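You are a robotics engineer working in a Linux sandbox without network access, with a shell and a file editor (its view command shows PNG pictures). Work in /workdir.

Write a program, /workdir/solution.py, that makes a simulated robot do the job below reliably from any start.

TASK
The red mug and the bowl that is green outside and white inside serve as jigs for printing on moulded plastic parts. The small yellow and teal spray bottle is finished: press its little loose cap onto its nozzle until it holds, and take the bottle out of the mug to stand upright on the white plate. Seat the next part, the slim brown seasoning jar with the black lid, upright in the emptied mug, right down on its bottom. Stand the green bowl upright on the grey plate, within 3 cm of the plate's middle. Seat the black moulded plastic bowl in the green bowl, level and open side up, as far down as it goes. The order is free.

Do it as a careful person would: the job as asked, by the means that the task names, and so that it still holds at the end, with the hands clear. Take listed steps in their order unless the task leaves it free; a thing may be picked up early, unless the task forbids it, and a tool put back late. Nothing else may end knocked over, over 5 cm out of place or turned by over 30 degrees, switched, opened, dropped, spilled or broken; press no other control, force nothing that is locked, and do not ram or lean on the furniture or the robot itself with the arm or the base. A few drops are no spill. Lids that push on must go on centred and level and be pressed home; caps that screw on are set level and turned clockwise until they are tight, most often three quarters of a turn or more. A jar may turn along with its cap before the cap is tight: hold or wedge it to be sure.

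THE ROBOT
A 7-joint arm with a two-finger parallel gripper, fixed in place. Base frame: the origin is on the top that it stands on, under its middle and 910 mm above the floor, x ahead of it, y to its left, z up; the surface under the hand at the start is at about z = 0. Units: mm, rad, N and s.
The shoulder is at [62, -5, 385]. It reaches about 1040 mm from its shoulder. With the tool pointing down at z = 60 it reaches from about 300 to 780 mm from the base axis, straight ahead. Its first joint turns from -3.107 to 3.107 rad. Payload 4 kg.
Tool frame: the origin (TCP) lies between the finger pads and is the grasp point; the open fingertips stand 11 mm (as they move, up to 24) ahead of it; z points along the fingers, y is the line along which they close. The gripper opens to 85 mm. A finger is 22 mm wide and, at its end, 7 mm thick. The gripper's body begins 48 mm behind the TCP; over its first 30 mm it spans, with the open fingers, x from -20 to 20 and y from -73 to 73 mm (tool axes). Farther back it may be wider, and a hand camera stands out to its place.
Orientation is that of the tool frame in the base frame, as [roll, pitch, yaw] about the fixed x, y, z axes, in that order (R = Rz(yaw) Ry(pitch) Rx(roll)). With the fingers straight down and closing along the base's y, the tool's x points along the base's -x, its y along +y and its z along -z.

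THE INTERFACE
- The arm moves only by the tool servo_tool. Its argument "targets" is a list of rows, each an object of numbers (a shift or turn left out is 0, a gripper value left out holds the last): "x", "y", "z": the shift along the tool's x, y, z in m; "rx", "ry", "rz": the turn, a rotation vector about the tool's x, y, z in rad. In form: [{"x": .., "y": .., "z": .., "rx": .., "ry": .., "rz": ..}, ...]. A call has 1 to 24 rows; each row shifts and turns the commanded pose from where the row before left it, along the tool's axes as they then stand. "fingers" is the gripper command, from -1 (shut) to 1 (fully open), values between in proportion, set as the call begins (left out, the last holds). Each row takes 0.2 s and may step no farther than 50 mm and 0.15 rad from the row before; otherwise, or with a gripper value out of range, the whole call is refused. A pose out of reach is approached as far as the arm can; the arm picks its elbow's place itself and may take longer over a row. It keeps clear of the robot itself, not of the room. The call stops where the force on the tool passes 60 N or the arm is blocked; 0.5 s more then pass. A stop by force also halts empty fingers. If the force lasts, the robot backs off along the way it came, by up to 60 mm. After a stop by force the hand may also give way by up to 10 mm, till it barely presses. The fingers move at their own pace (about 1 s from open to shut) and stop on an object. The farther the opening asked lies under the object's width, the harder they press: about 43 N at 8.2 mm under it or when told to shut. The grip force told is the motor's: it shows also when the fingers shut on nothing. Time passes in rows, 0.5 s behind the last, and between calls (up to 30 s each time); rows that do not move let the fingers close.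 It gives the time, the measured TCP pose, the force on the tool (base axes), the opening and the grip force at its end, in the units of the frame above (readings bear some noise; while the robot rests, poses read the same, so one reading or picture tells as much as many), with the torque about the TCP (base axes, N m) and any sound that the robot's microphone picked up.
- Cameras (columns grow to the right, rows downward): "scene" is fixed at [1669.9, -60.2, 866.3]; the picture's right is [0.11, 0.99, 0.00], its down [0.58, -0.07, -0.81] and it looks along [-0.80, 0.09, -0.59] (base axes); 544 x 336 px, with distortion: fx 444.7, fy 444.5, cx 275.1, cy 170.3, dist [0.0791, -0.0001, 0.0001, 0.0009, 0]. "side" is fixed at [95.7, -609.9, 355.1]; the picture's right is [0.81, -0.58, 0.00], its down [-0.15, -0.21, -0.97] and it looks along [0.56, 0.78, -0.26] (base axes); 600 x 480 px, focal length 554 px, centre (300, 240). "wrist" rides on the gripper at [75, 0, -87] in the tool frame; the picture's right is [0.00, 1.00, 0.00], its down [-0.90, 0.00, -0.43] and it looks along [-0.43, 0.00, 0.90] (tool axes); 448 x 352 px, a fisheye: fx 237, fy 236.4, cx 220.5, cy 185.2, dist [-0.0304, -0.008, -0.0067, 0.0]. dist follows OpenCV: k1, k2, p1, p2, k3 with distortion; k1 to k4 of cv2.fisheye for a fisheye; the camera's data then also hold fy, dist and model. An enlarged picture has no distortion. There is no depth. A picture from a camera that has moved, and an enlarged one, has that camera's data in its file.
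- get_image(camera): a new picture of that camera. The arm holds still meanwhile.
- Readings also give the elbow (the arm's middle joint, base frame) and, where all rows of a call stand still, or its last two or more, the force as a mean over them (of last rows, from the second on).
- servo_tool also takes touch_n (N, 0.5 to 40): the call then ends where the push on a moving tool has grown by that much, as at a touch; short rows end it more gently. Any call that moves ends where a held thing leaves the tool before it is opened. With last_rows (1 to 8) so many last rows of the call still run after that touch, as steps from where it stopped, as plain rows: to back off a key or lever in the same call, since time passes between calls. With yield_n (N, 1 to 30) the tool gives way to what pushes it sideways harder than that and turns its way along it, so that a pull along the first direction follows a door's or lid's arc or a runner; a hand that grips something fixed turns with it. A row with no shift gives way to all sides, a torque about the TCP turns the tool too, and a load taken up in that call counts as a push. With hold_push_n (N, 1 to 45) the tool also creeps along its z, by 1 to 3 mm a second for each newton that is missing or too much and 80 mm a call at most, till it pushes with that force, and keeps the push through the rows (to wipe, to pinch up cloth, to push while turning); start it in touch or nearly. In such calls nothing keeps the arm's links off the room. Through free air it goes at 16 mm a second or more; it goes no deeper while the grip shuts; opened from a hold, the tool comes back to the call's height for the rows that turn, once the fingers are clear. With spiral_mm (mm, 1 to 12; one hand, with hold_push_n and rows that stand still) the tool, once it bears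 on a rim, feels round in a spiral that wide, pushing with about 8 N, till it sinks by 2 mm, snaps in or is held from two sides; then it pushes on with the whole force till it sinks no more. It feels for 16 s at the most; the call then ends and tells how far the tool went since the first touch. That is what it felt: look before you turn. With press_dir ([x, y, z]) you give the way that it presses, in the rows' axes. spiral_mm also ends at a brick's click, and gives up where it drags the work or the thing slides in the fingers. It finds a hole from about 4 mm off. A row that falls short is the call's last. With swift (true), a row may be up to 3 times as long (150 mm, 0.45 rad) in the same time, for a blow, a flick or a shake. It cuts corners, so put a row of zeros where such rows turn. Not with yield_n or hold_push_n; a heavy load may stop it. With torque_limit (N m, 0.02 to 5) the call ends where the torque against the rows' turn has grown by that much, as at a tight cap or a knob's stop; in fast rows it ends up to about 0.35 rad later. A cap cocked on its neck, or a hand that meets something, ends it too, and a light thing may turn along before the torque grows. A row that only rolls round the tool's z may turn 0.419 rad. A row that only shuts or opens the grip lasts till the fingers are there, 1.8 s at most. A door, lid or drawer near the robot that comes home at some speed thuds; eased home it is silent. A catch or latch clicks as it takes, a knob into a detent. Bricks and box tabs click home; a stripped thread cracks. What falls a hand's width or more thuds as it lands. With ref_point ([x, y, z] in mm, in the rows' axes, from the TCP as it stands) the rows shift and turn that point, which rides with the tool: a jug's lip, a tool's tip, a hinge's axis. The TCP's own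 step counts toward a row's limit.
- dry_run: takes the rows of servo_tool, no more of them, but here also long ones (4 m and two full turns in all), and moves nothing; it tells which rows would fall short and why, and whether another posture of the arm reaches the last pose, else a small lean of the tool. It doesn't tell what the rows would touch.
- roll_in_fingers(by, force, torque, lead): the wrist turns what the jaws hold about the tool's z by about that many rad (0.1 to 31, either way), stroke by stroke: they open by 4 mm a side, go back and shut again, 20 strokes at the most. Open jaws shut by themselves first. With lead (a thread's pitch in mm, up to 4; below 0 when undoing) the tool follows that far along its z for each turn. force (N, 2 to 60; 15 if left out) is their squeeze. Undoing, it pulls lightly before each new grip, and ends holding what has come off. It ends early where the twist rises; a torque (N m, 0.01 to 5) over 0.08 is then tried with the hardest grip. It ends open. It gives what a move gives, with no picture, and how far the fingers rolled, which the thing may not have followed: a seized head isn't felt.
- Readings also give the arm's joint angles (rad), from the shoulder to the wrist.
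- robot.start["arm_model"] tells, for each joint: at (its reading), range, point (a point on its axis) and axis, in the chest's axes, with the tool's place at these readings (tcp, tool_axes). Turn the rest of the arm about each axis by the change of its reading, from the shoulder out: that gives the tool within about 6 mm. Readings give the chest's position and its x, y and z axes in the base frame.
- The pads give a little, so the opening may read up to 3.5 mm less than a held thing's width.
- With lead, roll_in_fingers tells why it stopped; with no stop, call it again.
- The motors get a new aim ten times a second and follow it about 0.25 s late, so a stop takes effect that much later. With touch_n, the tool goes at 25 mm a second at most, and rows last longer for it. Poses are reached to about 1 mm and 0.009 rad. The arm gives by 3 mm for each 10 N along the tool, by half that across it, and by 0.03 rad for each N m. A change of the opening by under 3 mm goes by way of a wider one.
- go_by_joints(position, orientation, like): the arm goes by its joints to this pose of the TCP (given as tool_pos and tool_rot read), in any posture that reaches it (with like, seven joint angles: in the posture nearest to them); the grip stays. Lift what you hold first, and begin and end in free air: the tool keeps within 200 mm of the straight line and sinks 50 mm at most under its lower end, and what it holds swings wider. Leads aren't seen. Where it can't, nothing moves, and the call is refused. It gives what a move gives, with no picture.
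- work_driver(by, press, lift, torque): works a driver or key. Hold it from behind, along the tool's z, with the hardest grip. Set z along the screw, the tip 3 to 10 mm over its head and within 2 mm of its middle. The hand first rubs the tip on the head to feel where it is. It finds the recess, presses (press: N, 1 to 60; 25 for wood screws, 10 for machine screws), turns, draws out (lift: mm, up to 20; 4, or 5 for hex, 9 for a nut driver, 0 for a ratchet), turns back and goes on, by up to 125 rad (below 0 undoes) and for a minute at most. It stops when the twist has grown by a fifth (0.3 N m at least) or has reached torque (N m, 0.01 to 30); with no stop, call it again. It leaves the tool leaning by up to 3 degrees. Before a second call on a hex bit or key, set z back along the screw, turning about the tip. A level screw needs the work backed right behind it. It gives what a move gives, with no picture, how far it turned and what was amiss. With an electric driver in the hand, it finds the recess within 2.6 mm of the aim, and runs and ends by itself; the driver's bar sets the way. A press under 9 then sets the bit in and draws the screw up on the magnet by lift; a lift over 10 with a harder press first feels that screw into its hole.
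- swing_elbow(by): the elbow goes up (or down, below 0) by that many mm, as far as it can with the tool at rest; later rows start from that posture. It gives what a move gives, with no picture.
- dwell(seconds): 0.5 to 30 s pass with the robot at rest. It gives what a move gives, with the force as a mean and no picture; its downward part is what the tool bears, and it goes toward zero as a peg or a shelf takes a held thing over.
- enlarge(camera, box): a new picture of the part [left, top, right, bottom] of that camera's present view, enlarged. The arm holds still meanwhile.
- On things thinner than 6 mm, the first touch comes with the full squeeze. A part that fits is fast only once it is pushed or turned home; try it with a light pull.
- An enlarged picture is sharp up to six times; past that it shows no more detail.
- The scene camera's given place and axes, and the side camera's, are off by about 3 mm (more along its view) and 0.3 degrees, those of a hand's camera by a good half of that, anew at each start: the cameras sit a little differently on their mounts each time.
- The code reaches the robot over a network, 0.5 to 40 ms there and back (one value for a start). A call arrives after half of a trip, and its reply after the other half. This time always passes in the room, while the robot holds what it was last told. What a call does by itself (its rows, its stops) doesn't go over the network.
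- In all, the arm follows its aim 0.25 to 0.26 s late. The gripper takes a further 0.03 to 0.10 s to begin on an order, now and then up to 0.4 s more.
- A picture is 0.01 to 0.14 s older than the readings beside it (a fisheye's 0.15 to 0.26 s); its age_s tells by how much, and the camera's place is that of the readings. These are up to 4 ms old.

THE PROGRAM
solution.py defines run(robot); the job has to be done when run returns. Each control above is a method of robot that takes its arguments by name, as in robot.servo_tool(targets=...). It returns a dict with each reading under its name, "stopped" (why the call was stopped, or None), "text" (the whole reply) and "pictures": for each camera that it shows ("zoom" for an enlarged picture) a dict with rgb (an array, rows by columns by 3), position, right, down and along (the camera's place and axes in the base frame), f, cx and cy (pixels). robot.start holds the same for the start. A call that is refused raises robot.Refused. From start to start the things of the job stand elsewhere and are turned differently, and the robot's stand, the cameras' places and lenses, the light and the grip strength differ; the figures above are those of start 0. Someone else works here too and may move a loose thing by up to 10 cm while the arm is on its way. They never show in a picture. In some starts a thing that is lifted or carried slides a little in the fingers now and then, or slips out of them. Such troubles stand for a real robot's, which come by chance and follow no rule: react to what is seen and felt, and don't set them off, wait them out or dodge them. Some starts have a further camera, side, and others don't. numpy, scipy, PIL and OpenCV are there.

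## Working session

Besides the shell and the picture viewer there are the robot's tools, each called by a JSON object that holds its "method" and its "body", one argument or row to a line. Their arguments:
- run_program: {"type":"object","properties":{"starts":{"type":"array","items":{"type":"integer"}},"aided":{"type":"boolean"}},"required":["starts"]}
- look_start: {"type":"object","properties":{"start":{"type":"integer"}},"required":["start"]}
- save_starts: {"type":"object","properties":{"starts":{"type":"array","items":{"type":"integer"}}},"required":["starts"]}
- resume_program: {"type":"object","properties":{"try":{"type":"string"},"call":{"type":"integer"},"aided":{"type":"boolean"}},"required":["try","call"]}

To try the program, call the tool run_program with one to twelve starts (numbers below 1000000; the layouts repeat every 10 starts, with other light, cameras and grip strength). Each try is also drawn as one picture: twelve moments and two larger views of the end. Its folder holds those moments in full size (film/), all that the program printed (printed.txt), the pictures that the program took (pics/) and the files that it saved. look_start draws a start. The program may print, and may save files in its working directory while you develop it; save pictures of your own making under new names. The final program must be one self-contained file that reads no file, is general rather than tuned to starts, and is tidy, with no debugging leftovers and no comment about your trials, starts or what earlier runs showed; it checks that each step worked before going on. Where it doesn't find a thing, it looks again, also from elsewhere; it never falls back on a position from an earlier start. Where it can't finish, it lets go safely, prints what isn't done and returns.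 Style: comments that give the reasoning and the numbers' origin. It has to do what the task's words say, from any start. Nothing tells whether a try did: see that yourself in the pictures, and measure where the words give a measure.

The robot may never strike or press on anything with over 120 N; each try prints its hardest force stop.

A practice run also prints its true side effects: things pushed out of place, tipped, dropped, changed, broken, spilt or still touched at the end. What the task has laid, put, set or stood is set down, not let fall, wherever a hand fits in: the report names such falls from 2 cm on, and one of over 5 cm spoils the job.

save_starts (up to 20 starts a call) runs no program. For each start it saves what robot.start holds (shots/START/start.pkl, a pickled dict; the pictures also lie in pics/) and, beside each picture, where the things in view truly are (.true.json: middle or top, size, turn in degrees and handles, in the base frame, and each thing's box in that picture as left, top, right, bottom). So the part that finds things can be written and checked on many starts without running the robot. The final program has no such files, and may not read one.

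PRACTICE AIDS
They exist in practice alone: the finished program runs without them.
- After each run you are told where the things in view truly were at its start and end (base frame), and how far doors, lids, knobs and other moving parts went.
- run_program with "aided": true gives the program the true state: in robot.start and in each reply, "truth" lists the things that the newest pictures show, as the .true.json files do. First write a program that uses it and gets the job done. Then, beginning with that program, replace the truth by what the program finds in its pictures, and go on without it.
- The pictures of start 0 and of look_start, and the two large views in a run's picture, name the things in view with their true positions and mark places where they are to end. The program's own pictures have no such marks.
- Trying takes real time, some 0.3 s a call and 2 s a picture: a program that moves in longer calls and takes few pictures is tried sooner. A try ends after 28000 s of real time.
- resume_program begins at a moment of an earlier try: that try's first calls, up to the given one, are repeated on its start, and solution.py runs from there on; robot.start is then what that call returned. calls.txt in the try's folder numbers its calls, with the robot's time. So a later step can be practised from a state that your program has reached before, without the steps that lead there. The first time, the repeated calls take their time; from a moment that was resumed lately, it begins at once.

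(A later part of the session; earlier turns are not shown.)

```bash
cd /workdir; sed -n 1,420p dev/job.py
```

```text
# ---------------------------------------------------------------------------
# The arm
# ---------------------------------------------------------------------------

class Trouble(Exception):
    """A step did not go as planned; the text says how."""


def bearing_of(vector):
    return np.arctan2(vector[1], vector[0])


def pointing_down(bearing, lean=0.):
    """Tool axes with the hand camera toward the bearing and the fingers down, or leaning that way."""
    x = heading(bearing)
    return np.column_stack([x, np.cross(x, UP), -UP]) @ turn((0, lean, 0))


def blend(first, last, part):
    """Tool axes part of the way from first to last. The camera swings round by the far side,
    because the last joint has its stop where the camera faces the robot."""
    bearings = [bearing_of(axes[:, 0]) for axes in (first, last)]
    leans = [Rotation.from_matrix(pointing_down(bearing).T @ axes).as_rotvec()
             for bearing, axes in zip(bearings, (first, last))]
    return pointing_down(np.interp(part, (0, 1), bearings)) @ turn(leans[0] + part * (leans[1] - leans[0]))


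class Arm:
    """The robot's controls in terms of poses in the base frame."""

    def __init__(self, robot):
        self.robot, self.loaded = robot, False
        self.mount_error = np.zeros(3)  # of the hand camera, in tool axes
        self.note(robot.start)

    def note(self, reply):
        self.reply = reply
        self.place = np.array(reply["tool_pos"], float)
        self.axes = Rotation.from_euler("xyz", reply["tool_rot"]).as_matrix()
        self.opening = reply["gripper_width"]
        # The thinnest thing, the black bowl's wall, reads 3 mm.
        if self.loaded and (self.opening < 1.5 or "left the tool" in (reply["stopped"] or "")):
            self.loaded = False
            raise Trouble("the thing left the fingers")

    def unfold(self):
        """Takes the posture with the elbow up and the wrist's rolls at zero, high over the table:
        from there the hand can turn far either way."""
        orientation = Rotation.from_matrix(pointing_down(0.)).as_euler("xyz")
        self.note(self.robot.go_by_joints(position=[560, 0, 330], orientation=orientation.tolist(),
                                          like=[0, .6, 0, 1.3, 0, 1.24, 0]))

    def stroke(self, place, axes, pace=35., touch=None):
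        """Goes straight to the pose at pace mm a row. Tells whether a touch (N) ended the way."""
        first, shift = self.axes, place - self.place
        twist = Rotation.from_matrix(first.T @ axes).magnitude()
        twist += abs(bearing_of(axes[:, 0]) - bearing_of(first[:, 0])) * (twist > 2)
        count = int(max(np.linalg.norm(shift) / pace, twist / .11)) + 1
        poses = [blend(first, axes, part) for part in np.linspace(0, 1, count + 1)]
        rows = [dict(zip(("x", "y", "z", "rx", "ry", "rz"), map(float, (
            *(shift @ old / count / 1000), *Rotation.from_matrix(old.T @ new).as_rotvec()))))
            for old, new in zip(poses, poses[1:])]
        for i in range(0, count, 24):
            self.note(self.robot.servo_tool(targets=rows[i:i + 24], **({"touch_n": touch} if touch else {})))
            if self.reply["stopped"] and not touch:
                raise Trouble("the arm stopped: " + self.reply["stopped"])
            if self.reply["stopped"]:
                return True
        if np.linalg.norm(self.place - place) > 25:
            raise Trouble("the arm fell short")
        return False

    def move(self, place, axes=None, within=None):
        """Goes to the pose through free air. Friction in the joints leaves the tool a little off,
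        so for close work the rest is made up until it is within that many mm."""
        axes = self.axes if axes is None else axes
        self.stroke(place, axes)
        for _ in range(4 if within else 0):
            askew = Rotation.from_matrix(self.axes.T @ axes).magnitude()
            if np.linalg.norm(self.place - place) < within and askew < .01:
                break
            self.stroke(place, axes)

    def lower(self, depth, touch, pace=2.):
        """Goes down till it touches. The stop comes 0.25 s late and the arm gives 3 mm for 10 N,
        so the overshoot is about 4 N for each mm of pace."""
        return self.stroke(self.place - depth * UP, self.axes, pace, touch)

    def fingers(self, opening):
        self.loaded = False
        self.note(self.robot.servo_tool(targets=[{}], fingers=float(np.clip(opening / 42.5 - 1, -1, 1))))
        self.loaded = opening == 0 and self.opening > 1.5

    def borne(self):
        """The weight that the tool bears, as a mean over a second."""
        self.note(self.robot.dwell(seconds=1.))
        return -self.reply["mean force"][2]

    def look(self, *bodies):
        """A picture from the hand, and a second, enlarged one of the given bodies if that adds detail."""
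        # The picture is up to 0.26 s older than the pose that comes with it, so the arm rests first.
        self.note(self.robot.dwell(seconds=.5))
        hand, error = (self.place, self.axes, self.opening), self.axes @ self.mount_error
        whole = View(self.robot.get_image(camera="wrist")["pictures"]["wrist"], hand, None, error)
        if not bodies:
            return [whole]
        pixels = whole.project(np.vstack([body.outline(whole.eye)[0] for body in bodies]))
        middle = (pixels.min(axis=0) + pixels.max(axis=0)) / 2
        # Enlarging is sharp up to six times, which is a box of 76 px; past half the picture it gains little.
        half = max(38, np.ptp(pixels, axis=0).max() / 2 + 12)
        if half > 110 or (middle < half).any() or (middle + half > whole.lab.shape[1::-1]).any():
            return [whole]
        box = [int(round(edge)) for edge in (*(middle - half), *(middle + half))]
        return [whole, View(self.robot.enlarge(camera="wrist", box=box)["pictures"]["zoom"], hand, whole, error)]


# ---------------------------------------------------------------------------
# Choosing grips and ways
# ---------------------------------------------------------------------------

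class Grip:
    """How a thing is held; mm and rad.

    The point at (radius, height) of the thing lies on the tool's axis, ahead of the TCP by
    ahead. lean is that of the wall between the pads. The fingers come at opening, and shut
    they should read within widths. play is how far the thing's weight may turn it in the
    pads, about the tool's x and y.
    """

    def __init__(self, radius, height, ahead, lean, opening, widths, play):
        self.radius, self.height, self.ahead, self.lean = radius, height, ahead, lean
        self.opening, self.widths, self.play = opening, widths, play

    def fits(self, width):
        return self.widths[0] <= width <= self.widths[1]

    def pose(self, body, out, side, pitch):
        """The tool's pose with the pads closing along the radial direction out, pitched about that."""
        out = unit(out - (out @ body.axis) * body.axis)
        z = -np.cos(self.lean) * body.axis - np.sin(self.lean) * out
        y = side * (np.cos(self.lean) * out - np.sin(self.lean) * body.axis)
        axes = np.column_stack([np.cross(y, z), y, z]) @ turn((0, pitch, 0))
        return body.at(self.height) + self.radius * out - self.ahead * axes[:, 2], axes


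GRIPS = {
    # The fingertips end 10 mm above the cap's open end, clear of the bottle's collar.
    "cap": Grip(0, 21, 12, 0., 50, (21, 27), (0., 0.)),
    # Only the collar stands out of the mug far enough; the fingertips stay 5 mm above the shoulder.
    "bottle": Grip(0, 134, 19, 0., 58, (27, 34), (.01, .04)),
    # By the lid, so that the fingertips end above the mug's rim. The flip lid's tab adds 4 mm to the
    # width; a pad on it could lift the lid, so such a grip does not pass.
    "jar": Grip(0, 112, 5, 0., 85, (53, 58.3), (.01, .04)),
    # The bowls are wider than the gripper and are pinched at the rim.
    "green bowl": Grip(73, 54.5, 12, .26, 36, (6, 15), (.06, .06)),
    # 15 mm deep: seated, this rim stands only 19 mm above the green one.
    "black bowl": Grip(71.5, 52, 16.5, .32, 30, (2, 8), (.06, .06)),
}
GRIPS["capped bottle"] = GRIPS["bottle"]

# How far above its holder's foot a thing's foot lies when it is seated there.
SEATS = {
    "cap": {"bottle": 143.},
    "bottle": {"mug": 7., "white plate": 6.},
    "capped bottle": {"mug": 7., "white plate": 6.},
    "jar": {"mug": 7.},
    "green bowl": {"grey plate": 6.},
    "black bowl": {"green bowl": 28.5},
}

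SHOULDER = np.array([60., 0., 385.])
ARM_LENGTH = 735.  # from the shoulder to the wrist, outstretched
EYE = np.array([75., 0., -87.])  # the hand camera's place in the tool frame
CRUISE = 215.  # the empty hand crosses at this height, its fingertips above the capped bottle (183 mm)
STAND_OFF = 60.  # this far back from any grip the fingertips are clear of the thing
COMPASS = np.array([heading(angle) for angle in np.radians(np.arange(0, 360, 10))])


def wrist(place, axes):
    """By the arm's model the wrist lies 309.5 mm behind the TCP."""
    return place - 309.5 * axes[:, 2]


def spare_reach(place, axes):
    return ARM_LENGTH - np.linalg.norm(wrist(place, axes) - SHOULDER)


def reachable(spot, height, axes):
    """The TCP's place over the spot at that height, or as high as the arm gets there."""
    x, y, z = wrist(np.append(spot[:2], 0.), axes) - SHOULDER
    return np.append(spot[:2], min(height, np.sqrt(max((ARM_LENGTH - 2) ** 2 - x * x - y * y, 0)) - z))


def hand_balls(place, axes, opening):
    """Middles and radii of balls that cover the fingers, their linkage, the camera and the wrist."""
    half = opening / 2
    balls = [(0, 0, -75, 26), (0, 0, -110, 40), (83, 0, -104, 22), (-41, 0, -107, 24), (0, 0, -160, 48),
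             (0, 0, -220, 48)]
    for side in (-1, 1):
        balls += [(0, side * (half + 4), 12, 11), (0, side * (half + 7), -10, 13), (0, side * (half + 18), -38, 16),
                  (0, side * (half / 2 + 38), -60, 18), (0, side * 58, -82, 18)]
    balls = np.array(balls, float)
    return place + balls[:, :3] @ axes.T, balls[:, 3]


def awkwardness(place, axes, opening, obstacles, room, swing):
    """The cost of working at a pose: 0 is ideal, over 100 is not to be tried.

    room tells how far out the wrist may go toward each point of the compass.
    swing is the camera's best bearing, counted from straight away from the robot.
    """
    middles, radii = hand_balls(place, axes, opening)
    gaps = np.array([(body.distances(middles) - radii).min() for body in obstacles] + [99.])
    hover = place - STAND_OFF * axes[:, 2]
    reach = min(spare_reach(place, axes), spare_reach(place + 115 * UP, axes),
                spare_reach(np.append(hover[:2], CRUISE), axes))
    bearing = bearing_of(axes[:, 0]) - bearing_of(place - SHOULDER)
    beyond = (COMPASS @ wrist(hover, axes) - room).max()
    barred = (gaps.min() < 3 or (middles[:, 2] - radii).min() < 2 or beyond > 0
              or reach < 3 or abs(bearing) > 2.45)
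    twist = 5 * abs(bearing - swing) + 15 * max(abs(bearing) - np.pi / 2, 0)
    return np.maximum(25 - gaps, 0).sum() + max(20 - reach, 0) + twist + 100 * barred


# ---------------------------------------------------------------------------
# The job
# ---------------------------------------------------------------------------

# Where the hand looks from, as (TCP, bearing, lean): far and near first, then from the sides.
OUTLOOKS = [[((700, 100, 300), .15, .35), ((520, 80, 330), .15, .2)],
            [((660, -110, 300), -.2, .3), ((620, 210, 300), .3, .3), ((420, -20, 330), 0., .1)]]
WORKSPACE = (620., 80.), 460.  # middle and radius of the part of the table that is searched
STILL_THERE = .35  # where a thing was last seen, a third of its outline is proof enough
SURE = .7  # under this score, a better match nearby is looked for
STRAYED = 125.  # someone may move a thing by up to 10 cm
LEVEL = np.radians(3.5)  # twice the doubt of a tilt that is measured from a rim's ellipse

# How far from its holder's middle a thing may seem to stand. The plates have flat middles (of the
# 30 mm allowed on the grey one, 10 are kept for doubt); the green bowl centres what lies level in
# it; and a jar that is nearer to the mug's middle than its rim is can only be inside.
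LEEWAY = {"white plate": 35., "grey plate": 20., "green bowl": 10., "mug": 30.}


def apart(a, b):
    """The level distance between two bodies' feet."""
    return np.linalg.norm((a.foot - b.foot)[:2])


def along_sight(body, eye, rise):
    """The shift that raises the body by that much and leaves it at its place in the picture."""
    sight = (body.foot + body.top) / 2 - eye
    return sight * rise / sight[2]


class Job:
    def __init__(self, robot):
        self.arm, self.troubles = Arm(robot), (Trouble, robot.Refused)
        self.things = {}  # what stands about, by kind
        self.held = None  # the body in the fingers, in tool axes
        self.origin = None  # the tool's pose where that was gripped
        self.swing = 0.  # the camera's best bearing for the present grip
        self.seated = set()  # what has been set down with care; what merely fell into place is seated anew
        self.bottle = "bottle"
        self.room = COMPASS @ SHOULDER + 200.  # the robot's own surroundings, to begin with

    # -- Knowing where things are --

    def hold(self, body):
        self.held = body.moved(-self.arm.place).moved(rotation=self.arm.axes.T)

    def carried(self):
        return self.held.moved(self.arm.place, self.arm.axes)

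    def others(self, kind):
        standing = [body for body in self.things.values() if body.kind != kind]
        return standing + ([self.carried()] if self.held else [])

    def holder_of(self, body):
        """The thing that this body stands in or on, if any."""
        holders = (self.things.get(kind) for kind in SEATS.get(body.kind, ()))
        return next((holder for holder in holders if holder and apart(body, holder) < .5 * holder.shape.radius), None)

    def seat(self, kind, holder):
        """The thing as it would stand in the middle of its holder."""
        return Body(kind, self.things[holder].foot + SEATS[kind][holder] * UP)

    def rested(self, body):
        """The body upright on what lies under it; one picture tells its height poorly."""
        holder = self.holder_of(body)
        return Body(body.kind, np.append(body.foot[:2], self.seat(body.kind, holder.kind).foot[2] if holder else 0.))

    def has_room(self, body):
        """No thing stands inside another, unless one of them is the other's holder."""
        return all(apart(body, other) > min(body.shape.radius, other.shape.radius)
                   or body.foot[2] > other.top[2] or other.foot[2] > body.top[2]
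                   or other.kind in SEATS.get(body.kind, ()) or body.kind in SEATS.get(other.kind, ())
                   for other in self.things.values() if other.kind != body.kind)

    def measure(self, old, views):
        """Fits a body at rest to the pictures."""
        body = fit(views, self.rested(old), self.others(old.kind), FLAT, reach=7.)
        return self.or_askew(body, [old if old.tilt > LEVEL else body], views)

    def or_askew(self, upright, guesses, views):
        """The upright body, unless it is a bowl and a tilted one near a guess matches clearly better.
        About half of that must be in sight: a scrap of outline can be matched with any tilt."""
        if "bowl" not in upright.kind:
            return upright
        others = self.others(upright.kind)
        fits = [fit(views, guess, others, FLAT + [3 * UP], [(.1, 0, 0), (0, .1, 0)], guess.top, 10.)
                for guess in guesses]
        better = [body for body in fits if body.tilt > LEVEL and body.score > max(upright.score + .05, SURE)
                  and max(judge(view, body, others)[1] for view in views) > .45]
        return max(better, key=lambda body: body.score, default=upright)

    def search(self, kind, views, middle, reach):
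        """The best match for the thing within reach of the middle, on the table or in a holder."""
        regions, seats = [(0., middle, reach)], []
        for holder in set(SEATS.get(kind, ())) & set(self.things):
            seats.append(self.seat(kind, holder))
            regions.append((seats[-1].foot[2], seats[-1].foot, .5 * SHAPES[holder].radius))
        spotted = []
        for view in views:
            for level, *region in [] if view.enlarged else regions:
                spotted += [body for body in spot(view, kind, level, *region, 5)
                            if abs(self.rested(body).foot[2] - level) < 2 and self.has_room(body)
                            and all(apart(body, old) > 5 for old in spotted)]
        found = sorted((fit(views, body, self.others(kind), FLAT) for body in spotted), key=lambda body: -body.score)
        if found and found[0].score < SURE:
            # A bowl that leans on a plate's rim, or lies askew in the other, tilts by some 0.4 rad.
            guesses = [body.moved(10 * UP, turn(.4 * heading(angle)), body.top)
                       for body in found[:3] + seats for angle in np.arange(6) * np.pi / 3]
            found[0] = self.or_askew(found[0], guesses, views)
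        return found[0] if found and found[0].score > SHAPES[kind].least else None

    def recognise(self, kind, views):
        """The thing measured anew, where it was last seen or where it has been moved to, or None."""
        body = self.measure(self.things[kind], views)
        if body.score < SURE:
            better = self.search(kind, views, body.foot, STRAYED)
            if better and better.score > body.score + .1:
                return better
        return body if body.score > STILL_THERE else None

    def survey(self, kinds):
        """Finds the things from high up. What is not found is sought from other places too."""
        views = []
        for outlooks in OUTLOOKS:
            for place, bearing, lean in outlooks:
                self.travel(np.array(place, float), pointing_down(bearing, lean))
                views += self.arm.look()
            missing = []
            for kind in kinds:
                body = kind in self.things and self.recognise(kind, views) or self.search(kind, views, *WORKSPACE)
                if body:
                    self.things[kind] = body
                else:
                    missing.append(kind)
            # A holder that shows too little of itself is vouched for by what is found seated in it.
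            holders = [self.holder_of(self.things[kind]) for kind in kinds if kind not in missing]
            kinds = [kind for kind in missing if not any(holder and holder.kind == kind for holder in holders)]
            if not kinds:
                return
        for kind in kinds:
            self.things.pop(kind, None)

    def still_at(self, kind, views, within):
        """Measures a thing anew and tells whether it is that near to where it was thought to be.
        If the pictures do not show it, the hand goes to look for it from elsewhere."""
        old, body = self.things[kind], self.recognise(kind, views)
        if body:
            self.things[kind] = body
            return apart(body, old) < within
        self.survey([kind])
        if kind not in self.things:
            raise Trouble("the %s is nowhere to be seen" % kind)
        return False

    def notice_changes(self, views, busy):
        """Follows up the other things in plain sight, so that the ways keep clear of them."""
        for kind, old in list(self.things.items()):
            if kind != busy and judge(views[0], old, self.others(kind))[1] > .7:
                body = self.recognise(kind, views[:1])
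                if body and apart(body, old) > 10:
                    self.things[kind] = body

    def measure_held(self, views):
        """Measures how the thing sits in the fingers. It may have slid along the pads or turned a
        little; each mm of a supposed slide must be paid for with a better match."""
        x, y, z = self.arm.axes.T
        grip, known = GRIPS[self.held.kind], self.carried()
        turns, pads = [grip.play[0] * x, grip.play[1] * y], self.arm.place + grip.ahead * z

        def slide(body):
            return body.at(grip.height) - known.at(grip.height)

        fits = [fit(views, known.moved(shift), [], [4 * x, y, 4 * z], turns, pads)
                for shift in (0 * x, 7 * x, -7 * x, 7 * z, -7 * z)]
        body = max(fits, key=lambda body: body.score - .004 * np.linalg.norm(slide(body)))
        if not grip.radius and abs(slide(body) @ z) < 2:
            # Depth from size is good to 2 mm only, and its error would pass into the sideways place.
            body = fit(views, body.moved(-(slide(body) @ z) * z), [], [4 * x, y], turns, pads)
        if body.score < STILL_THERE or not grip.fits(self.arm.opening):
            raise Trouble("the %s has slipped too far in the fingers" % body.kind)
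        self.hold(body)

    def true_up_camera(self):
        """The gripped cap stands on the table, midway between the pads. How far the pictures put it
        from there tells how far the hand camera is off its told place, in depth and sideways."""
        arm = self.arm
        views, body = arm.look(self.carried()), self.carried()
        level, across, error = body.foot[2], arm.axes[:, 1], np.zeros(3)
        for _ in range(3):
            seen = fit(views, body, [], 4 * np.eye(3))
            step = along_sight(seen, views[0].eye, level - seen.foot[2])
            step += ((arm.place - seen.foot - step) @ across) * across
            body, error = seen.moved(step), error + step
            for view in views:
```

```bash
cd /workdir; sed -n 420,801p dev/job.py
```

```text
            for view in views:
                view.eye = view.eye + step
        # The camera is told to be off by about 2 mm; four times that is a false match.
        if seen.score > STILL_THERE and np.linalg.norm(error) < 8:
            arm.mount_error += error @ arm.axes
            self.hold(body)

    # -- Moving --

    def clear_height(self, place, axes):
        """The least height of the TCP at which the hand and its load pass over that spot."""
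        point = np.append(place[:2], 0.)
        middles, radii = hand_balls(point, axes, self.arm.opening)
        lows, height = middles[:, 2] - radii - 15, CRUISE
        if self.held:
            # A load may slide by 10 mm, and a wide one may sag by 0.2 rad.
            load = self.held.moved(point, axes)
            ends = np.array([load.foot, load.top])
            middles, radii = np.vstack([middles, ends]), np.append(radii, [load.shape.radius] * 2)
            lows = np.append(lows, ends[:, 2] - load.shape.radius * (np.sin(load.tilt) + .2) - 20)
            height = 10 - lows.min()
        for body in self.things.values():
            near = np.linalg.norm((middles - body.foot)[:, :2], axis=1) < radii + body.shape.girths.max() + 20
            if near.any():
                height = max(height, body.top[2] - lows[near].min())
        return height

    def rise(self, place, axes):
        """Goes up to the height that passes over all things on the way to the pose, and gives it."""
        arm = self.arm
        height = max(self.clear_height(arm.place + part * (place - arm.place), blend(arm.axes, axes, part))
                     for part in np.linspace(0, 1, 30))
        top = reachable(arm.place, height, arm.axes)
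        if arm.place[2] < top[2] - 3:
            arm.move(top)
        return height

    def travel(self, place, axes):
        """Goes up, across and down to the pose."""
        top = reachable(place, max(self.rise(place, axes), place[2]), axes)
        self.arm.move(top, axes)
        if place[2] < top[2] - 3:
            self.arm.move(place, axes)

    def widen_room(self):
        """Cupboards hang over the back of the worktop and clutter stands there. The wrist keeps
        within the hull of the robot and the places where the things of the job have stood."""
        for body in self.things.values():
            self.room = np.maximum(self.room, COMPASS @ body.foot + body.shape.radius)

    def obstacles(self, body):
        """The things that the hand must keep clear of while it works at this body."""
        holder = self.holder_of(body)
        return [other for other in self.things.values() if other.kind != body.kind and other is not holder]

    # -- Taking hold --

    def best_grip(self, body, side, pitch, shunned=None):
        """The cheapest radial direction for a grip of that style on the body, with its cost."""
        grip, obstacles = GRIPS[body.kind], self.obstacles(body)
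        swing = -side * np.pi / 2 if grip.radius else 0.
        costs = np.array([awkwardness(*grip.pose(body, out, side, pitch), grip.opening, obstacles, self.room, swing)
                          for out in COMPASS])
        # Where a bowl lies askew, its rim is free on the high side.
        costs += 60 * (COMPASS @ body.axis + np.sin(body.tilt))
        if shunned is not None:
            costs += 60 * abs(COMPASS @ shunned)
        return costs.min(), COMPASS[costs.argmin()]

    def plan_grip(self, body, goal, shunned):
        """The grip that is easiest both where the body stands and at its goal."""
        self.widen_room()
        options = []
        for side in (-1, 1) if GRIPS[body.kind].radius else (1,):
            # A pitch about the pads gains reach; past 0.6 rad the load would hide its holder.
            for pitch in (0., .2, -.2, .4, -.4, .6, -.6):
                here, out = self.best_grip(body, side, pitch, shunned)
                there = self.best_grip(goal, side, pitch)[0]
                if max(here, there) < 100:
                    options.append((here + there + 40 * abs(pitch), (out, side, pitch)))
        if not options:
            raise Trouble("the hand cannot get at the %s" % body.kind)
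        return min(options, key=lambda option: option[0])[1]

    def approach(self, kind, style):
        """Brings the open fingers round the thing, with a look from high up, from close by and at
        the end. Gives False, with the hand clear, if the thing has been moved meanwhile."""
        arm, grip = self.arm, GRIPS[kind]
        place, axes = grip.pose(self.things[kind], *style)
        hover = place - STAND_OFF * axes[:, 2]
        self.travel(np.append(hover[:2], max(hover[2], CRUISE)), axes)
        arm.fingers(grip.opening)
        views = arm.look()
        self.notice_changes(views, kind)
        if not self.still_at(kind, views, 20):
            return False
        # The close look is taken with the fingertips 15 mm short of the thing's top.
        back = (SHAPES[kind].height - grip.height + fingertip(grip.opening) - grip.ahead + 15) * axes[:, 2]
        arm.move(grip.pose(self.things[kind], *style)[0] - back, axes)
        if not self.still_at(kind, arm.look(self.things[kind]), 10):
            return False
        place, axes = grip.pose(self.things[kind], *style)
        arm.move(place - back, axes, within=1.5)
        if not arm.stroke(place, axes, 5., touch=6):
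            body = self.measure(self.things[kind], arm.look())
            if body.score > STILL_THERE and apart(body, self.things[kind]) < 6:
                arm.move(place, axes, within=1.2)
                return True
        arm.move(place - STAND_OFF * axes[:, 2], axes)
        return False

    def pick(self, kind, holder):
        """Grips the thing in a way that also suits setting it into the holder."""
        arm, grip = self.arm, GRIPS[kind]
        shunned = None
        for _ in range(5):
            style = self.plan_grip(self.things[kind], self.seat(kind, holder), shunned)
            if not self.approach(kind, style):
                continue
            arm.fingers(0)
            if grip.fits(arm.opening):
                self.seated.discard(kind)
                self.origin = arm.place, arm.axes
                self.hold(self.things.pop(kind))
                self.swing = -style[1] * np.pi / 2 if grip.radius else 0.
                return
            shunned = style[0]
            self.let_go(grip)
        # What was seen may have been something else, so the thing is to be sought afresh.
        del self.things[kind]
        raise Trouble("no sound grip on the %s" % kind)

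    def let_go(self, grip):
        """Opens in two stages, so that the thing is free before the fingers go fast, and backs off."""
        arm = self.arm
        self.held = None
        arm.fingers(min(arm.opening + 8, grip.opening))
        arm.fingers(grip.opening)
        arm.move(arm.place - STAND_OFF * arm.axes[:, 2])

    # -- Setting down --

    def upright_at(self, foot, axes):
        """The tool's pose, near these axes, that stands the held thing upright with its foot there."""
        axis = axes @ self.held.axis
        hinge = np.cross(axis, UP)
        axes = turn(hinge * angle_between(axis, UP) / (np.linalg.norm(hinge) + 1e-12)) @ axes
        return foot - axes @ self.held.foot, axes

    def plan_setting(self, goal):
        """The easiest turn of the hand, about the vertical, for standing the held thing at its goal."""
        self.widen_room()
        obstacles, opening = self.obstacles(goal), GRIPS[goal.kind].opening
        poses = [self.upright_at(goal.foot, turn(bearing_of(way) * UP) @ self.arm.axes) for way in COMPASS]
        costs = [awkwardness(place, axes, opening, obstacles, self.room, self.swing) for place, axes in poses]
        if min(costs) > 100:
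            raise Trouble("no room for the hand where the %s is to go" % goal.kind)
        return poses[int(np.argmin(costs))][1]

    def bring_over(self, holder, gap):
        """Brings the held thing upright over its holder, that gap above its top. Both are measured
        there, last thing, since one may have slid and the other may have been moved."""
        arm, kind = self.arm, self.held.kind
        lift = SHAPES[holder].height + gap
        # A wide thing hides its holder, which is therefore measured from one side first.
        aside = min(2.4 * self.held.shape.radius, 130.) if self.held.shape.radius > 25 else 0.
        for _ in range(4):
            axes = self.plan_setting(self.seat(kind, holder))
            if aside:
                place, axes = self.upright_at(self.things[holder].foot + (lift + 20) * UP, axes)
                spots = [place - back * heading(bearing_of(axes[:, 0])) for back in np.linspace(aside, 0, 6)]
                spots = [np.append(spot[:2], max(spot[2], self.clear_height(spot, axes))) for spot in spots]
                self.travel(next((spot for spot in spots if spare_reach(spot, axes) > 5), spots[-1]), axes)
                views = arm.look(self.things[holder])
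                self.measure_held(views)
                self.notice_changes(views, holder)
                if not self.still_at(holder, views, 20):
                    continue
            self.travel(*self.upright_at(self.things[holder].foot + lift * UP, axes))
            views = arm.look(self.things[holder], self.carried())
            self.measure_held(views)
            if aside:
                # What little shows of the holder now, if anything, only confirms the better measurement.
                old = self.things[holder]
                body, share = self.measure(old, views), judge(views[0], old, self.others(holder))[1]
                if share < .22 or body.score > STILL_THERE and apart(body, old) < 7:
                    return
            elif self.still_at(holder, views, 8):
                return
        raise Trouble("the %s does not stay in one place" % holder)

    def set_down(self, foot, entry):
        """Lowers the held thing from entry mm above its place until it stands, and lets go there.
        Gives False, with the thing lifted again, if it came to rest too high."""
        arm, kind = self.arm, self.held.kind
        arm.move(*self.upright_at(foot + entry * UP, arm.axes), within=1.)
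        # A slide may have put the height in doubt by 10 mm; the last of the way is felt slowly.
        if not arm.lower(entry - 12, 4, 5.) and not arm.lower(28, 4, 1.5):
            raise Trouble("the %s meets no ground" % kind)
        body = self.carried()
        if body.foot[2] > foot[2] + 13:
            arm.move(arm.place + (entry + foot[2] - body.foot[2]) * UP)
            return False
        self.things[kind] = self.rested(body)
        self.seated.add(kind)
        self.let_go(GRIPS[kind])
        return True

    def inspect(self, kind):
        """Measures a thing that has been let go, and makes sure that the bottle still has its cap."""
        views = self.arm.look(self.things[kind])
        if self.still_at(kind, views, STRAYED) and kind == "capped bottle":
            bare = fit(views, Body("bottle", self.things[kind].foot), self.others(kind), FLAT)
            if bare.score > self.things[kind].score + .1:
                self.name_bottle("bottle")
                raise Trouble("the cap is off the bottle")

    def name_bottle(self, kind):
        self.things[kind] = Body(kind, self.things.pop(self.bottle).foot)
        self.bottle = kind

    # -- The steps --

    def transfer(self, kind, holder):
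        """Takes a thing and seats it in the middle of its holder."""
        pending = self.open_steps()
        self.pick(kind, holder)
        # Only what has come up straight is taken across the other things.
        goal = self.seat(kind, holder)
        self.rise(*self.upright_at(goal.foot, self.plan_setting(goal)))
        self.measure_held(self.arm.look(self.carried()))
        for _ in range(3):
            self.bring_over(holder, 18.)
            if any(step[0] == holder and step not in pending for step in self.open_steps()):
                raise Trouble("the %s has been moved off its place" % holder)
            if self.set_down(self.seat(kind, holder).foot, SHAPES[holder].height + 12 - SEATS[kind][holder]):
                return self.inspect(kind)
        raise Trouble("the %s does not go down into the %s" % (kind, holder))

    def over_nozzle(self):
        """Whether the held cap is well down over the nozzle, of whose 9 mm it slides over 7 freely."""
        cap, bottle = self.carried(), self.things.get("bottle")
        return bool(bottle) and apart(cap, bottle) < 6 and cap.foot[2] < bottle.top[2] - 4

    def feel_onto_nozzle(self, spread):
        """Lowers the held cap over the nozzle. It has 0.6 mm of play there, no more than the arm's
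        own scatter, and the bottle stands too loosely to be rubbed on. So where the cap's edge lands
        on the nozzle it is lifted and tried again, along a sunflower spiral of that spread."""
        arm, tip = self.arm, self.things["bottle"].top
        axes = self.upright_at(tip, arm.axes)[1]
        for k in range(10):
            arm.move(*self.upright_at(tip + spread * np.sqrt(k) * heading(2.4 * k) + 5 * UP, axes))
            arm.lower(20, 3, 1.)
            if self.over_nozzle():
                return True
            # The nozzle's top tells the cap's height in the fingers better than the picture did.
            cap = self.carried()
            if 1 < abs(tip[2] - cap.foot[2]) < 8:
                self.hold(cap.moved(along_sight(cap, arm.place + arm.axes @ EYE, tip[2] - cap.foot[2])))
        return False

    def cap_bottle(self):
        """Presses the cap onto the nozzle, and tries it with a light pull."""
        arm = self.arm
        unloaded = arm.borne()
        self.pick("cap", "bottle")
        if not self.over_nozzle():
            self.true_up_camera()
        # The snap takes about 10 N.
        for spread, push in ((.25, 20), (.4, 20), (.3, 28), (.55, 28)):
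            if not self.over_nozzle():
                # From 35 mm above, the camera sees the whole nozzle past the cap.
                self.bring_over("bottle", 35.)
                if not self.feel_onto_nozzle(spread):
                    continue
            clear = arm.place + 12 * UP
            arm.lower(20, push, 1.)
            # A cap that holds takes the bottle (2 N) up with it; one that does not comes clear.
            arm.move(clear, within=2.)
            if arm.borne() - unloaded > 1.:
                arm.lower(24, 4, 1.5)
                self.let_go(GRIPS["cap"])
                self.name_bottle("capped bottle")
                return self.inspect(self.bottle)
        raise Trouble("the cap does not hold on the nozzle")

    # -- The whole --

    def kinds(self):
        """All things, each holder before what may stand in it."""
        loose = ["white plate", "grey plate", "green bowl", "black bowl", "mug", self.bottle, "jar"]
        return loose + ["cap"] * (self.bottle == "bottle")

    def open_steps(self):
        """What still has to go where, going by the latest measurements. The jar, which tips easily,
        is safe in the mug before the bowls are handled beside its place."""
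        steps = [("cap", "bottle")] * (self.bottle == "bottle")
        for kind, holder in ((self.bottle, "white plate"), ("jar", "mug"),
                             ("green bowl", "grey plate"), ("black bowl", "green bowl")):
            body, base = self.things.get(kind), self.things.get(holder)
            in_place = body and base and apart(body, base) < LEEWAY[holder] and body.tilt < LEVEL
            if not (in_place and kind in self.seated):
                steps.append((kind, holder))
        return steps

    def ready(self, kind, holder):
        """Both things have been found, and no third one is in either."""
        if kind not in self.things or holder not in self.things or self.bottle not in self.things:
            return False
        return not any(self.holder_of(other) in (self.things[kind], self.things[holder])
                       for other in self.things.values() if other.kind not in (kind, "cap"))

    def put_back(self):
        """Lowers the held thing till it meets something: where it came from or, failing that, here."""
        arm, (place, axes) = self.arm, self.origin
        # It may hang lower than was measured, a bowl that has swung down by as much as its radius.
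        self.hold(self.carried().moved(-self.held.shape.radius * UP))
        try:
            if np.linalg.norm((arm.place - place)[:2]) > 8:
                self.travel(np.append(place[:2], self.clear_height(place, axes)), axes)
        except self.troubles as trouble:
            print("On the way back:", trouble)
        if arm.loaded:
            arm.lower(arm.place[2] - place[2] + 20, 4, 3.)

    def empty_hand(self):
        """Sets down what is in the fingers, if anything, and takes the hand clear."""
        arm = self.arm
        if self.held and self.held.kind == "cap" and self.over_nozzle():
            # A cap on the nozzle stays there: it might take the bottle along.
            self.things["cap"] = self.seat("cap", "bottle")
        elif self.held and arm.loaded:
            self.put_back()
        if self.held:
            self.let_go(GRIPS[self.held.kind])
        elif arm.place[2] < CRUISE:
            arm.move(arm.place - min(STAND_OFF, CRUISE - arm.place[2]) * arm.axes[:, 2])

    def take_stock(self):
        """Empties the hand and looks at everything anew. Tells whether that could be done."""
        for _ in range(3):
            try:
                self.empty_hand()
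                self.survey(self.kinds())
                return True
            except self.troubles as trouble:
                print("Trouble:", trouble)
        return False

    def work(self, tries):
        """Works off the open steps that are ready, till there is trouble or none is left."""
        while True:
            step = next((step for step in self.open_steps() if tries[step] < 5 and self.ready(*step)), None)
            if not step:
                return
            tries[step] += 1
            if step[0] == "cap":
                self.cap_bottle()
            else:
                self.transfer(*step)

    def run(self):
        """Takes stock and works, giving each step five tries, till a survey shows nothing to do."""
        tries = Counter()
        try:
            self.arm.unfold()
        except self.troubles as trouble:
            print("Trouble:", trouble)
        while self.take_stock():
            before = sum(tries.values())
            try:
                self.work(tries)
            except self.troubles as trouble:
                print("Trouble:", trouble)
            if sum(tries.values()) == before:
                break
        for kind, holder in self.open_steps():
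            print("Not done: seating the %s in or on the %s." % (kind, holder))


def run(robot):
    Job(robot).run()
```

```bash
cd /workdir; cat dev/vision.py
```

```text
"""Caps the spray bottle, stands it on the white plate, and sets up the two printing jigs.

All things of the job are bodies of revolution. They are found and measured by laying their
outlines onto the edges in the hand camera's pictures: from high up at first, from close by before
each grip, and in the fingers before each setting down, because a thing may have been moved or may
have slid. Heights are felt, not assumed. After any trouble, and at the end, the hand is emptied,
the whole table is looked over again, and whatever is not in its place is done anew.

Lengths are in mm, angles in rad and forces in N, in the base frame unless a comment says otherwise.
"""

from collections import Counter

import cv2
import numpy as np
from scipy.spatial.transform import Rotation

UP = np.array([0., 0., 1.])


def unit(v):
    return v / np.linalg.norm(v)


def heading(angle):
    return np.array([np.cos(angle), np.sin(angle), 0.])


def turn(vector):
    return Rotation.from_rotvec(vector).as_matrix()


def angle_between(a, b):
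    return np.arccos(np.clip(a @ b, -1., 1.))


# ---------------------------------------------------------------------------
# The things of the job
# ---------------------------------------------------------------------------

class Shape:
    """A thing of the job as a body of revolution; all figures in mm.

    profile: (radius, height) corners of the outer wall from the foot up.
    lines:   (radius, height) of circles that show as edges inside the outline.
    paint:   (colour, radius, height, share): at least that share of the circle has that colour.
    mark:    (radius, height) of the circle by which the thing is first spotted from above.
    least:   the score that a find must reach: higher for plain round things, which have look-alikes
             in a kitchen, lower for those that are partly clear or as dark as the table.
    handle:  (radius, height) of the room that a handle may take up, whichever way it points.
    """

    def __init__(self, profile, lines, paint, mark, least, handle=(0, 0)):
        self.profile = np.array(profile, float)
        self.lines, self.paint, self.mark, self.least = lines, paint, mark, least
        self.radius, self.height = self.profile.max(axis=0)
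        # Cross sections 6 mm apart stand in for the solid, for lines of sight and for clearances.
        self.heights = np.union1d(self.profile[:, 1], np.arange(0, self.height, 6.))
        self.radii = np.interp(self.heights, self.profile[:, 1], self.profile[:, 0])
        self.girths = np.maximum(self.radii, handle[0] * (self.heights < handle[1]))


# The profiles are measured from enlarged pictures of the parts.
BOTTLE_WALL = [(23, 0), (23, 108.5), (21.4, 115), (15.4, 124.9), (15.5, 125), (15.3, 140.3), (14, 142.4)]
BOTTLE_PAINT = [("yellow", 22, 113, .45), ("yellow", 19, 120, .5), ("pale", 13, 143, .7)]
SHAPES = {
    "cap": Shape([(12, 0), (12.1, 31), (11, 32)], [],
                 [("pale", 4, 32, .9), ("pale", 8.5, 32, .7), ("pale", 12, 16, .55)], (12, 31), .72),
    "bottle": Shape(BOTTLE_WALL + [(8, 143), (8.1, 152)], [(15.5, 125)], BOTTLE_PAINT, (15.5, 135), .42),
    "capped bottle": Shape(BOTTLE_WALL + [(12, 143.5), (12.1, 174), (11, 175)], [(15.5, 125)],
                           BOTTLE_PAINT[:2] + [("pale", 7, 175, .8)], (15.5, 135), .42),
    "jar": Shape([(26.5, 0), (28.5, 6), (28.3, 129.5), (24, 133)], [(28.4, 67.5), (28.4, 102.5)],
                 [("dark", 10, 134, .6), ("dark", 22, 133, .7), ("dark", 28.5, 116, .7)], (28.5, 129), .42),
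    "mug": Shape([(37, 0), (38.6, 4.5), (39.1, 93.6), (38.2, 95.3)], [(36.7, 95.2)],
                 [("red", 39, 80, .55), ("red", 39, 45, .6)], (38, 95), .45, handle=(77, 85)),
    "green bowl": Shape([(33, 0), (35, 8), (52.5, 21), (65, 35), (70.7, 47.5), (74.8, 65.3), (74.4, 67)],
                        [(73.7, 67)], [("pale", 20, 67, .9), ("pale", 65, 67, .9), ("green", 70.7, 47, .35)],
                        (74, 67), .62),
    "black bowl": Shape([(55, 0), (56.5, 3.5), (70, 51), (82.7, 53.4), (81, 58.3)], [],
                        [("black", 45, 58, .7), ("black", 65, 58, .7)], (82, 56), .62),
    "white plate": Shape([(60, 0), (110.1, 23.7), (109.8, 24.6)], [],
                         [("white", 80, 25, .8), ("white", 100, 25, .8)], (110, 24), .62),
    "grey plate": Shape([(60, 0), (100, 18.1), (99, 20.3)], [],
                        [("grey", 70, 20, .8), ("grey", 90, 20, .8)], (100, 19), .62),
}


class Body:
    """A shape at a place: the middle of its foot and the direction of its axis."""

    def __init__(self, kind, foot, axis=UP):
        self.kind, self.shape = kind, SHAPES[kind]
        self.foot, self.axis = np.array(foot, float), unit(np.array(axis, float))
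        self.score = 0.

    @property
    def tilt(self):
        return angle_between(self.axis, UP)

    @property
    def top(self):
        return self.at(self.shape.height)

    def at(self, height):
        return self.foot + height * self.axis

    def moved(self, shift=(0., 0., 0.), rotation=np.eye(3), about=(0., 0., 0.)):
        about = np.asarray(about)
        return Body(self.kind, about + rotation @ (self.foot - about) + shift, rotation @ self.axis)

    def facing(self, eye):
        """Radial axes toward and across the eye, and the eye's radius and height."""
        height = (eye - self.foot) @ self.axis
        out = eye - self.at(height) + np.array([1e-4, 2e-4, 3e-4])
        toward = unit(out - (out @ self.axis) * self.axis)
        return toward, np.cross(self.axis, toward), np.linalg.norm(out), height

    def circle(self, radius, height, eye, count):
        """Points of a circle, its tangents there and the cosines of their bearings from the eye."""
        toward, across = self.facing(eye)[:2]
        angle = (np.arange(count)[:, None] + .5) * 2 * np.pi / count
        cos, sin = np.cos(angle), np.sin(angle)
        return self.at(height) + radius * (cos * toward + sin * across), cos * across - sin * toward, cos[:, 0]

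    def outline(self, eye):
        """Points and tangents of the edges that the eye would see, were nothing in the way."""
        toward, across, distance, level = self.facing(eye)
        wall = self.shape.profile
        sides = np.diff(np.vstack([(0, 0), wall, (0, wall[-1, 1])]), axis=0)
        spacing = max(1.5, self.shape.radius / 15)
        points, tangents = [], []
        for i, (radius, height) in enumerate(wall):
            # A corner is on the outline where just one of its two faces is turned to the eye.
            ring, along, cos = self.circle(radius, height, eye, int(2 * np.pi * radius / spacing))
            front = [dz * (distance * cos - radius) - dr * (level - height) > 0 for dr, dz in sides[i:i + 2]]
            points.append(ring[front[0] != front[1]])
            tangents.append(along[front[0] != front[1]])
        for (r0, z0), (r1, z1) in zip(wall[:-1], wall[1:]):
            # A cone's outline is the pair of its straight lines that the line of sight grazes.
            cos = (r0 + (r1 - r0) * (level - z0) / (z1 - z0)) / distance
            count = int(np.hypot(r1 - r0, z1 - z0) * distance / np.hypot(distance, level - z0) / spacing)
            if abs(cos) < 1 and count:
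                for sign in (-1, 1):
                    out = cos * toward + sign * np.sqrt(1 - cos * cos) * across
                    low, high = self.at(z0) + r0 * out, self.at(z1) + r1 * out
                    points.append(low + (np.arange(count)[:, None] + .5) / count * (high - low))
                    tangents.append(np.tile(unit(high - low), (count, 1)))
        for radius, height in self.shape.lines:
            ring, along, _ = self.circle(radius, height, eye, int(2 * np.pi * radius / spacing))
            points.append(ring)
            tangents.append(along)
        return np.vstack(points), np.vstack(tangents)

    def hides(self, points, eye, margin):
        """Which points this body, grown by the margin, hides from the eye."""
        toward, across, distance, level = self.facing(eye)
        x, y, z = ((points - self.foot) @ np.column_stack([toward, across, self.axis])).T[:, :, None]
        part = (self.shape.heights - z) / (level - z + 1e-6)
        inside = np.hypot(x + part * (distance - x), y * (1 - part)) < self.shape.radii + margin
        return (inside & (part > 1e-3) & (part < 1)).any(axis=1)

    def distances(self, points):
        """How far each point is from this body, a handle included."""
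        along = (points - self.foot) @ self.axis
        out = np.linalg.norm(points - self.foot - along[:, None] * self.axis, axis=1)
        return np.hypot(np.maximum(out[:, None] - self.shape.girths, 0),
                        along[:, None] - self.shape.heights).min(axis=1)


# ---------------------------------------------------------------------------
# Pictures
# ---------------------------------------------------------------------------

def fingertip(opening):
    """How far the fingertips stand ahead of the TCP: 11 mm when open, 24 mm when shut."""
    return 24. - 13. * (opening / 85.) ** 2.4


class View:
    """A picture with its camera, and the hand as it stood (place, axes, opening) if it is in it."""

    def __init__(self, picture, hand=None, whole=None, mount_error=0.):
        self.camera, self.hand, self.enlarged = picture, hand, whole is not None
        self.eye = np.asarray(picture["position"], float) + mount_error
        self.axes = np.column_stack([picture["right"], picture["down"], picture["along"]])
        rgb = picture["rgb"].astype(np.float32) / 255
        # The light's cast is taken from the pale, unclipped pixels of the whole picture: the
        # worktop and the plates. An enlarged picture may hold none of them.
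        if whole is None:
            pixels = rgb.reshape(-1, 3)
            top = pixels.max(axis=1)
            pale = pixels[(top > .35) & (top < .95) & (pixels.min(axis=1) > .75 * top)]
            cast = np.median(pale / pale.mean(axis=1, keepdims=True), axis=0) if len(pale) > 200 else np.ones(3)
            self.cast = cast.astype(np.float32)
        else:
            self.cast = whole.cast
        self.lab = cv2.cvtColor(np.clip(rgb / self.cast, 0, 1), cv2.COLOR_RGB2Lab)
        self.tensors, self.colours = {}, {}

    def project(self, points):
        x, y, z = np.moveaxis((points - self.eye) @ self.axes, -1, 0)
        k = self.camera.get("dist")
        if self.camera.get("model") == "fisheye":
            radius = np.hypot(x, y) + 1e-9
            angle = np.arctan2(radius, z)
            scale = angle * np.polyval([k[3], k[2], k[1], k[0], 1], angle ** 2) / radius
        else:
            scale = 1 / np.maximum(z, 1.)
            if k is not None:
                scale = scale * np.polyval([k[4], k[1], k[0], 1], (x * x + y * y) * scale ** 2)
        f = self.camera["f"]
        return np.stack([self.camera["cx"] + f * x * scale,
                         self.camera["cy"] + self.camera.get("fy", f) * y * scale], axis=-1)

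    def pixels_per_mm(self, point):
        return self.camera["f"] / np.linalg.norm(point - self.eye)

    def sees(self, points, others=()):
        """Which points lie in the picture, and behind neither the hand nor other things."""
        rays = points - self.eye
        pixels = self.project(points)
        seen = ((pixels > 3) & (pixels < np.array(self.lab.shape[1::-1]) - 4)).all(axis=1)
        # The fisheye goes black 60 degrees off its axis.
        seen &= rays @ self.axes[:, 2] > .52 * np.linalg.norm(rays, axis=1)
        if self.hand is not None:
            place, axes, opening = self.hand
            eye, rays = (self.eye - place) @ axes, rays @ axes + 1e-6
            tip, half = fingertip(opening), opening / 2
            boxes = [((-20, -45, -110), (20, 45, -53))]
            for side in (-1, 1):
                boxes += [((-13, side * (half - 1), tip - 40), (13, side * (half + 14), tip + 2)),
                          ((-20, side * .7 * half, -95), (20, side * 78, tip - 38))]
            for corners in boxes:
                crossings = (np.array(corners)[:, None] - eye) / rays
                enter, leave = crossings.min(axis=0).max(axis=1), crossings.max(axis=0).min(axis=1)
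                seen &= ~((enter < leave) & (enter < 1) & (leave > 0))
        for other in others:
            seen &= ~other.hides(points, self.eye, 2.)
        return seen

    @staticmethod
    def sample(image, pixels):
        grid = pixels.astype(np.float32)
        if grid.ndim == 2:
            return cv2.remap(image, grid[None], None, cv2.INTER_LINEAR)[0]
        return cv2.remap(image, grid, None, cv2.INTER_LINEAR)

    def tensor(self, blur):
        """The products (xx, xy, yy) of the colour gradient, scaled to read as a step in Lab."""
        if blur not in self.tensors:
            self.tensors[blur] = gradient_products(self.lab, blur)
        return self.tensors[blur]

    def colour(self, name):
        """A picture that is 1 where the colour is met. The limits lie well between the things'
        own Lab values and those of the brown table and the other things round them."""
        if name not in self.colours:
            light, a, b = cv2.split(cv2.GaussianBlur(self.lab, (0, 0), .6))
            chroma = np.hypot(a, b)
            self.colours[name] = {
                "white": lambda: (light > 52) & (chroma < 16),
                "pale": lambda: (light > 14) & (chroma < 16) & (a < 2.5 + .04 * light),
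                "grey": lambda: (light > 14) & (light < 85) & (a < 4) & (b < 3) & (chroma < 12),
                "dark": lambda: (light < 45) & (chroma < 11),
                "black": lambda: (light < 20) & (chroma < 8),
                "red": lambda: (a > 20) & (a > .8 * b) & (b > 8),
                "yellow": lambda: (b > 17) & (abs(a) < .4 * b) & (light > 30),
                "green": lambda: (a < -7) & (b > -2),
            }[name]().astype(np.float32)
        return self.colours[name]


def gradient_products(lab, blur):
    # Colour counts 1.5-fold: the jar's lid and the table are about equally dark.
    smooth = cv2.GaussianBlur(lab, (0, 0), blur) * np.float32([1, 1.5, 1.5]) * (2.5 * blur)
    dx = cv2.Sobel(smooth, cv2.CV_32F, 1, 0, scale=1 / 8)
    dy = cv2.Sobel(smooth, cv2.CV_32F, 0, 1, scale=1 / 8)
    return np.dstack([(dx * dx).sum(axis=2), (dx * dy).sum(axis=2), (dy * dy).sum(axis=2)])


# ---------------------------------------------------------------------------
# Finding and measuring things
# ---------------------------------------------------------------------------

FAINT = 3.5  # a Lab step of this size counts as half an edge; grain stays under it
FLAT = [(10., 0., 0.), (0., 10., 0.)]  # the ways in which a standing thing may be off


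def visible_outline(view, body, others):
    """The outline's visible points, their pixels and normals there, and the visible share."""
    points, tangents = body.outline(view.eye)
    own = ~body.hides(points, view.eye, -.7)
    seen = own & view.sees(points, others)
    points, tangents = points[seen], tangents[seen]
    pixels = view.project(points)
    along = view.project(points + .2 * tangents) - pixels
    normals = along[:, ::-1] * (1, -1) / (np.linalg.norm(along, axis=1, keepdims=True) + 1e-9)
    return points, pixels, normals, seen.sum() / max(own.sum(), 1)


def edge_profiles(view, pixels, normals, offsets, blur):
    """Along each normal: the step across the outline, and how cleanly it runs with it (to 1)."""
    products = view.sample(view.tensor(blur), pixels[:, None] + offsets[None, :, None] * normals[:, None])
    xx, xy, yy = np.moveaxis(products, -1, 0)
    nx, ny = normals[:, :1], normals[:, 1:]
    across = np.maximum(xx * nx * nx + 2 * xy * nx * ny + yy * ny * ny, 0)
    return np.sqrt(across), (across - 3 * (xx + yy - across)) / (xx + yy + FAINT ** 2)


def paint_score(view, body, others):
    """1 where all visible painted circles have their colour; each miss takes its share off."""
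    score = 1.
    for colour, radius, height, share in body.shape.paint:
        ring = body.circle(radius, height, view.eye, 40)[0]
        ring = ring[view.sees(ring, others) & ~body.hides(ring, view.eye, -.7)]
        if len(ring) >= 6:
            score *= .3 + .7 * min(1., view.sample(view.colour(colour), view.project(ring)).mean() / share)
    return score


def judge(view, body, others, blur=1.):
    """How well the picture bears the body out (0 to 1), and how much of it is in sight."""
    _, pixels, normals, share = visible_outline(view, body, others)
    if len(pixels) < 8:
        return 0., 0.
    play = max(.8, .5 * view.pixels_per_mm(body.at(body.shape.mark[1])))
    clean = edge_profiles(view, pixels, normals, np.linspace(-play, play, 5), blur)[1]
    return np.clip(clean.max(axis=1), 0, 1).mean() * paint_score(view, body, others), share


def fit(views, body, others, shifts, turns=(), about=None, reach=4.):
    """Moves the body till its outline lies on the pictures' edges.

    shifts and turns (rotation vectors about the point) are the ways in which it may move, each
    as long as the likely error. Edges are sought within reach (mm), then ever nearer.
    """
    about = body.foot if about is None else about
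    shifts, turns = np.reshape(shifts, (-1, 3)), np.reshape(turns, (-1, 3))
    first, amounts = body, np.zeros(len(shifts) + len(turns))
    for window in np.geomspace(reach, min(reach, 1.), 6):
        rows, misses, weights = [], [], []
        for view in views:
            points, pixels, normals, _ = visible_outline(view, body, others)
            if len(points) < 8:
                continue
            scale = view.pixels_per_mm(points.mean(axis=0))
            span = max(2., window * scale)
            offsets = np.arange(-span - 1, span + 1.1, .5)
            step, clean = edge_profiles(view, pixels, normals, offsets, 2. if span > 12 else 1.)
            peak = (step >= np.roll(step, 1, axis=1)) & (step > np.roll(step, -1, axis=1))
            merit = peak * np.clip(clean, 0, 1) * step ** .6 * np.exp(-(offsets / span) ** 2)
            i, j = np.arange(len(points)), merit[:, 1:-1].argmax(axis=1) + 1
            before, top, after = step[i, j - 1], step[i, j], step[i, j + 1]
            vertex = np.clip(.5 * (before - after) / (before - 2 * top + after - 1e-9), -.5, .5)
            motions = [np.broadcast_to(s, points.shape) for s in shifts] + [np.cross(t, points - about) for t in turns]
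            rows.append(np.column_stack([((view.project(points + .01 * m) - pixels) * normals).sum(axis=1) / .01
                                         for m in motions]) / span)
            misses.append((offsets[j] + .5 * vertex) / span)
            weights.append(np.clip(clean[i, j], 0, 1) * (merit[i, j] > 0))
        if not rows:
            break
        rows, misses, weights = np.vstack(rows), np.concatenate(misses), np.concatenate(weights)
        change = np.zeros_like(amounts)
        for cut in (1., .5, .3, .3):
            # Points that caught a foreign edge lose their say (Cauchy weights).
            say = 10 * weights / (1 + ((misses - rows @ change) / cut) ** 2) ** 2
            change = np.linalg.solve(rows.T @ (say[:, None] * rows) + np.eye(len(change)),
                                     rows.T @ (say * misses) - amounts)
        amounts = amounts + change
        body = first.moved(amounts[:len(shifts)] @ shifts, turn(amounts[len(shifts):] @ turns), about)
    body.score = verdict(views, body, others)
    return body


def verdict(views, body, others):
    """The score over several pictures, each by how much of the body it shows."""
    scores, shares = np.array([judge(view, body, others) for view in views]).T
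    weights = shares ** 2
    return float(scores @ weights / max(weights.sum(), .12))


def spot(view, kind, level, middle, reach, count):
    """Likely places of an upright thing with its foot at that level.

    The picture is laid flat on the plane of the thing's mark, where that is a circle of known
    size. Places score by the edges that run along this circle, and by the thing's colours.
    """
    shape = SHAPES[kind]
    radius, height = shape.mark
    cell = 1.5 if radius < 30 else 2.5
    ticks = np.arange(-reach - shape.radius, reach + shape.radius, cell)
    x, y = np.meshgrid(middle[0] + ticks, middle[1] + ticks)

    def plane(z):
        return np.dstack([x, y, np.full_like(x, level + z)])

    def band(r):
        u, v = np.meshgrid(*[np.arange(-int(r / cell) - 3, int(r / cell) + 4)] * 2)
        weight = np.exp(-(np.hypot(u, v) - r / cell) ** 2)
        return (weight / weight.sum()).astype(np.float32), np.arctan2(v, u).astype(np.float32)

    coarse = plane(height)[::3, ::3]
    seen = view.sees(coarse.reshape(-1, 3)).reshape(coarse.shape[:2]).astype(np.float32)
    seen = cv2.resize(seen, x.shape)
    flat = view.sample(view.lab, view.project(plane(height)))
    xx, xy, yy = cv2.split(gradient_products(flat, 1.))
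    norm = seen / (xx + yy + FAINT ** 2)
    weight, bearing = band(radius)
    score = (cv2.filter2D((xx - yy) * norm, -1, weight * np.cos(2 * bearing))
             + cv2.filter2D(2 * xy * norm, -1, weight * np.sin(2 * bearing)))
    score /= np.maximum(cv2.filter2D(seen, -1, weight), .6)
    for colour, r, z, share in shape.paint[:2]:
        weight = band(r)[0]
        painted = view.sample(view.colour(colour), view.project(plane(z)))
        met = (cv2.filter2D(painted * seen, -1, weight) + .05) / (cv2.filter2D(seen, -1, weight) + .05)
        score *= .3 + .7 * np.minimum(met / share, 1)
    score[np.hypot(x - middle[0], y - middle[1]) > reach] = 0
    peaks = np.argwhere((score == cv2.dilate(score, np.ones((7, 7)))) & (score > .06))
    peaks = peaks[np.argsort(-score[tuple(peaks.T)])[:count]]
    return [Body(kind, (x[i, j], y[i, j], level)) for i, j in peaks]
```

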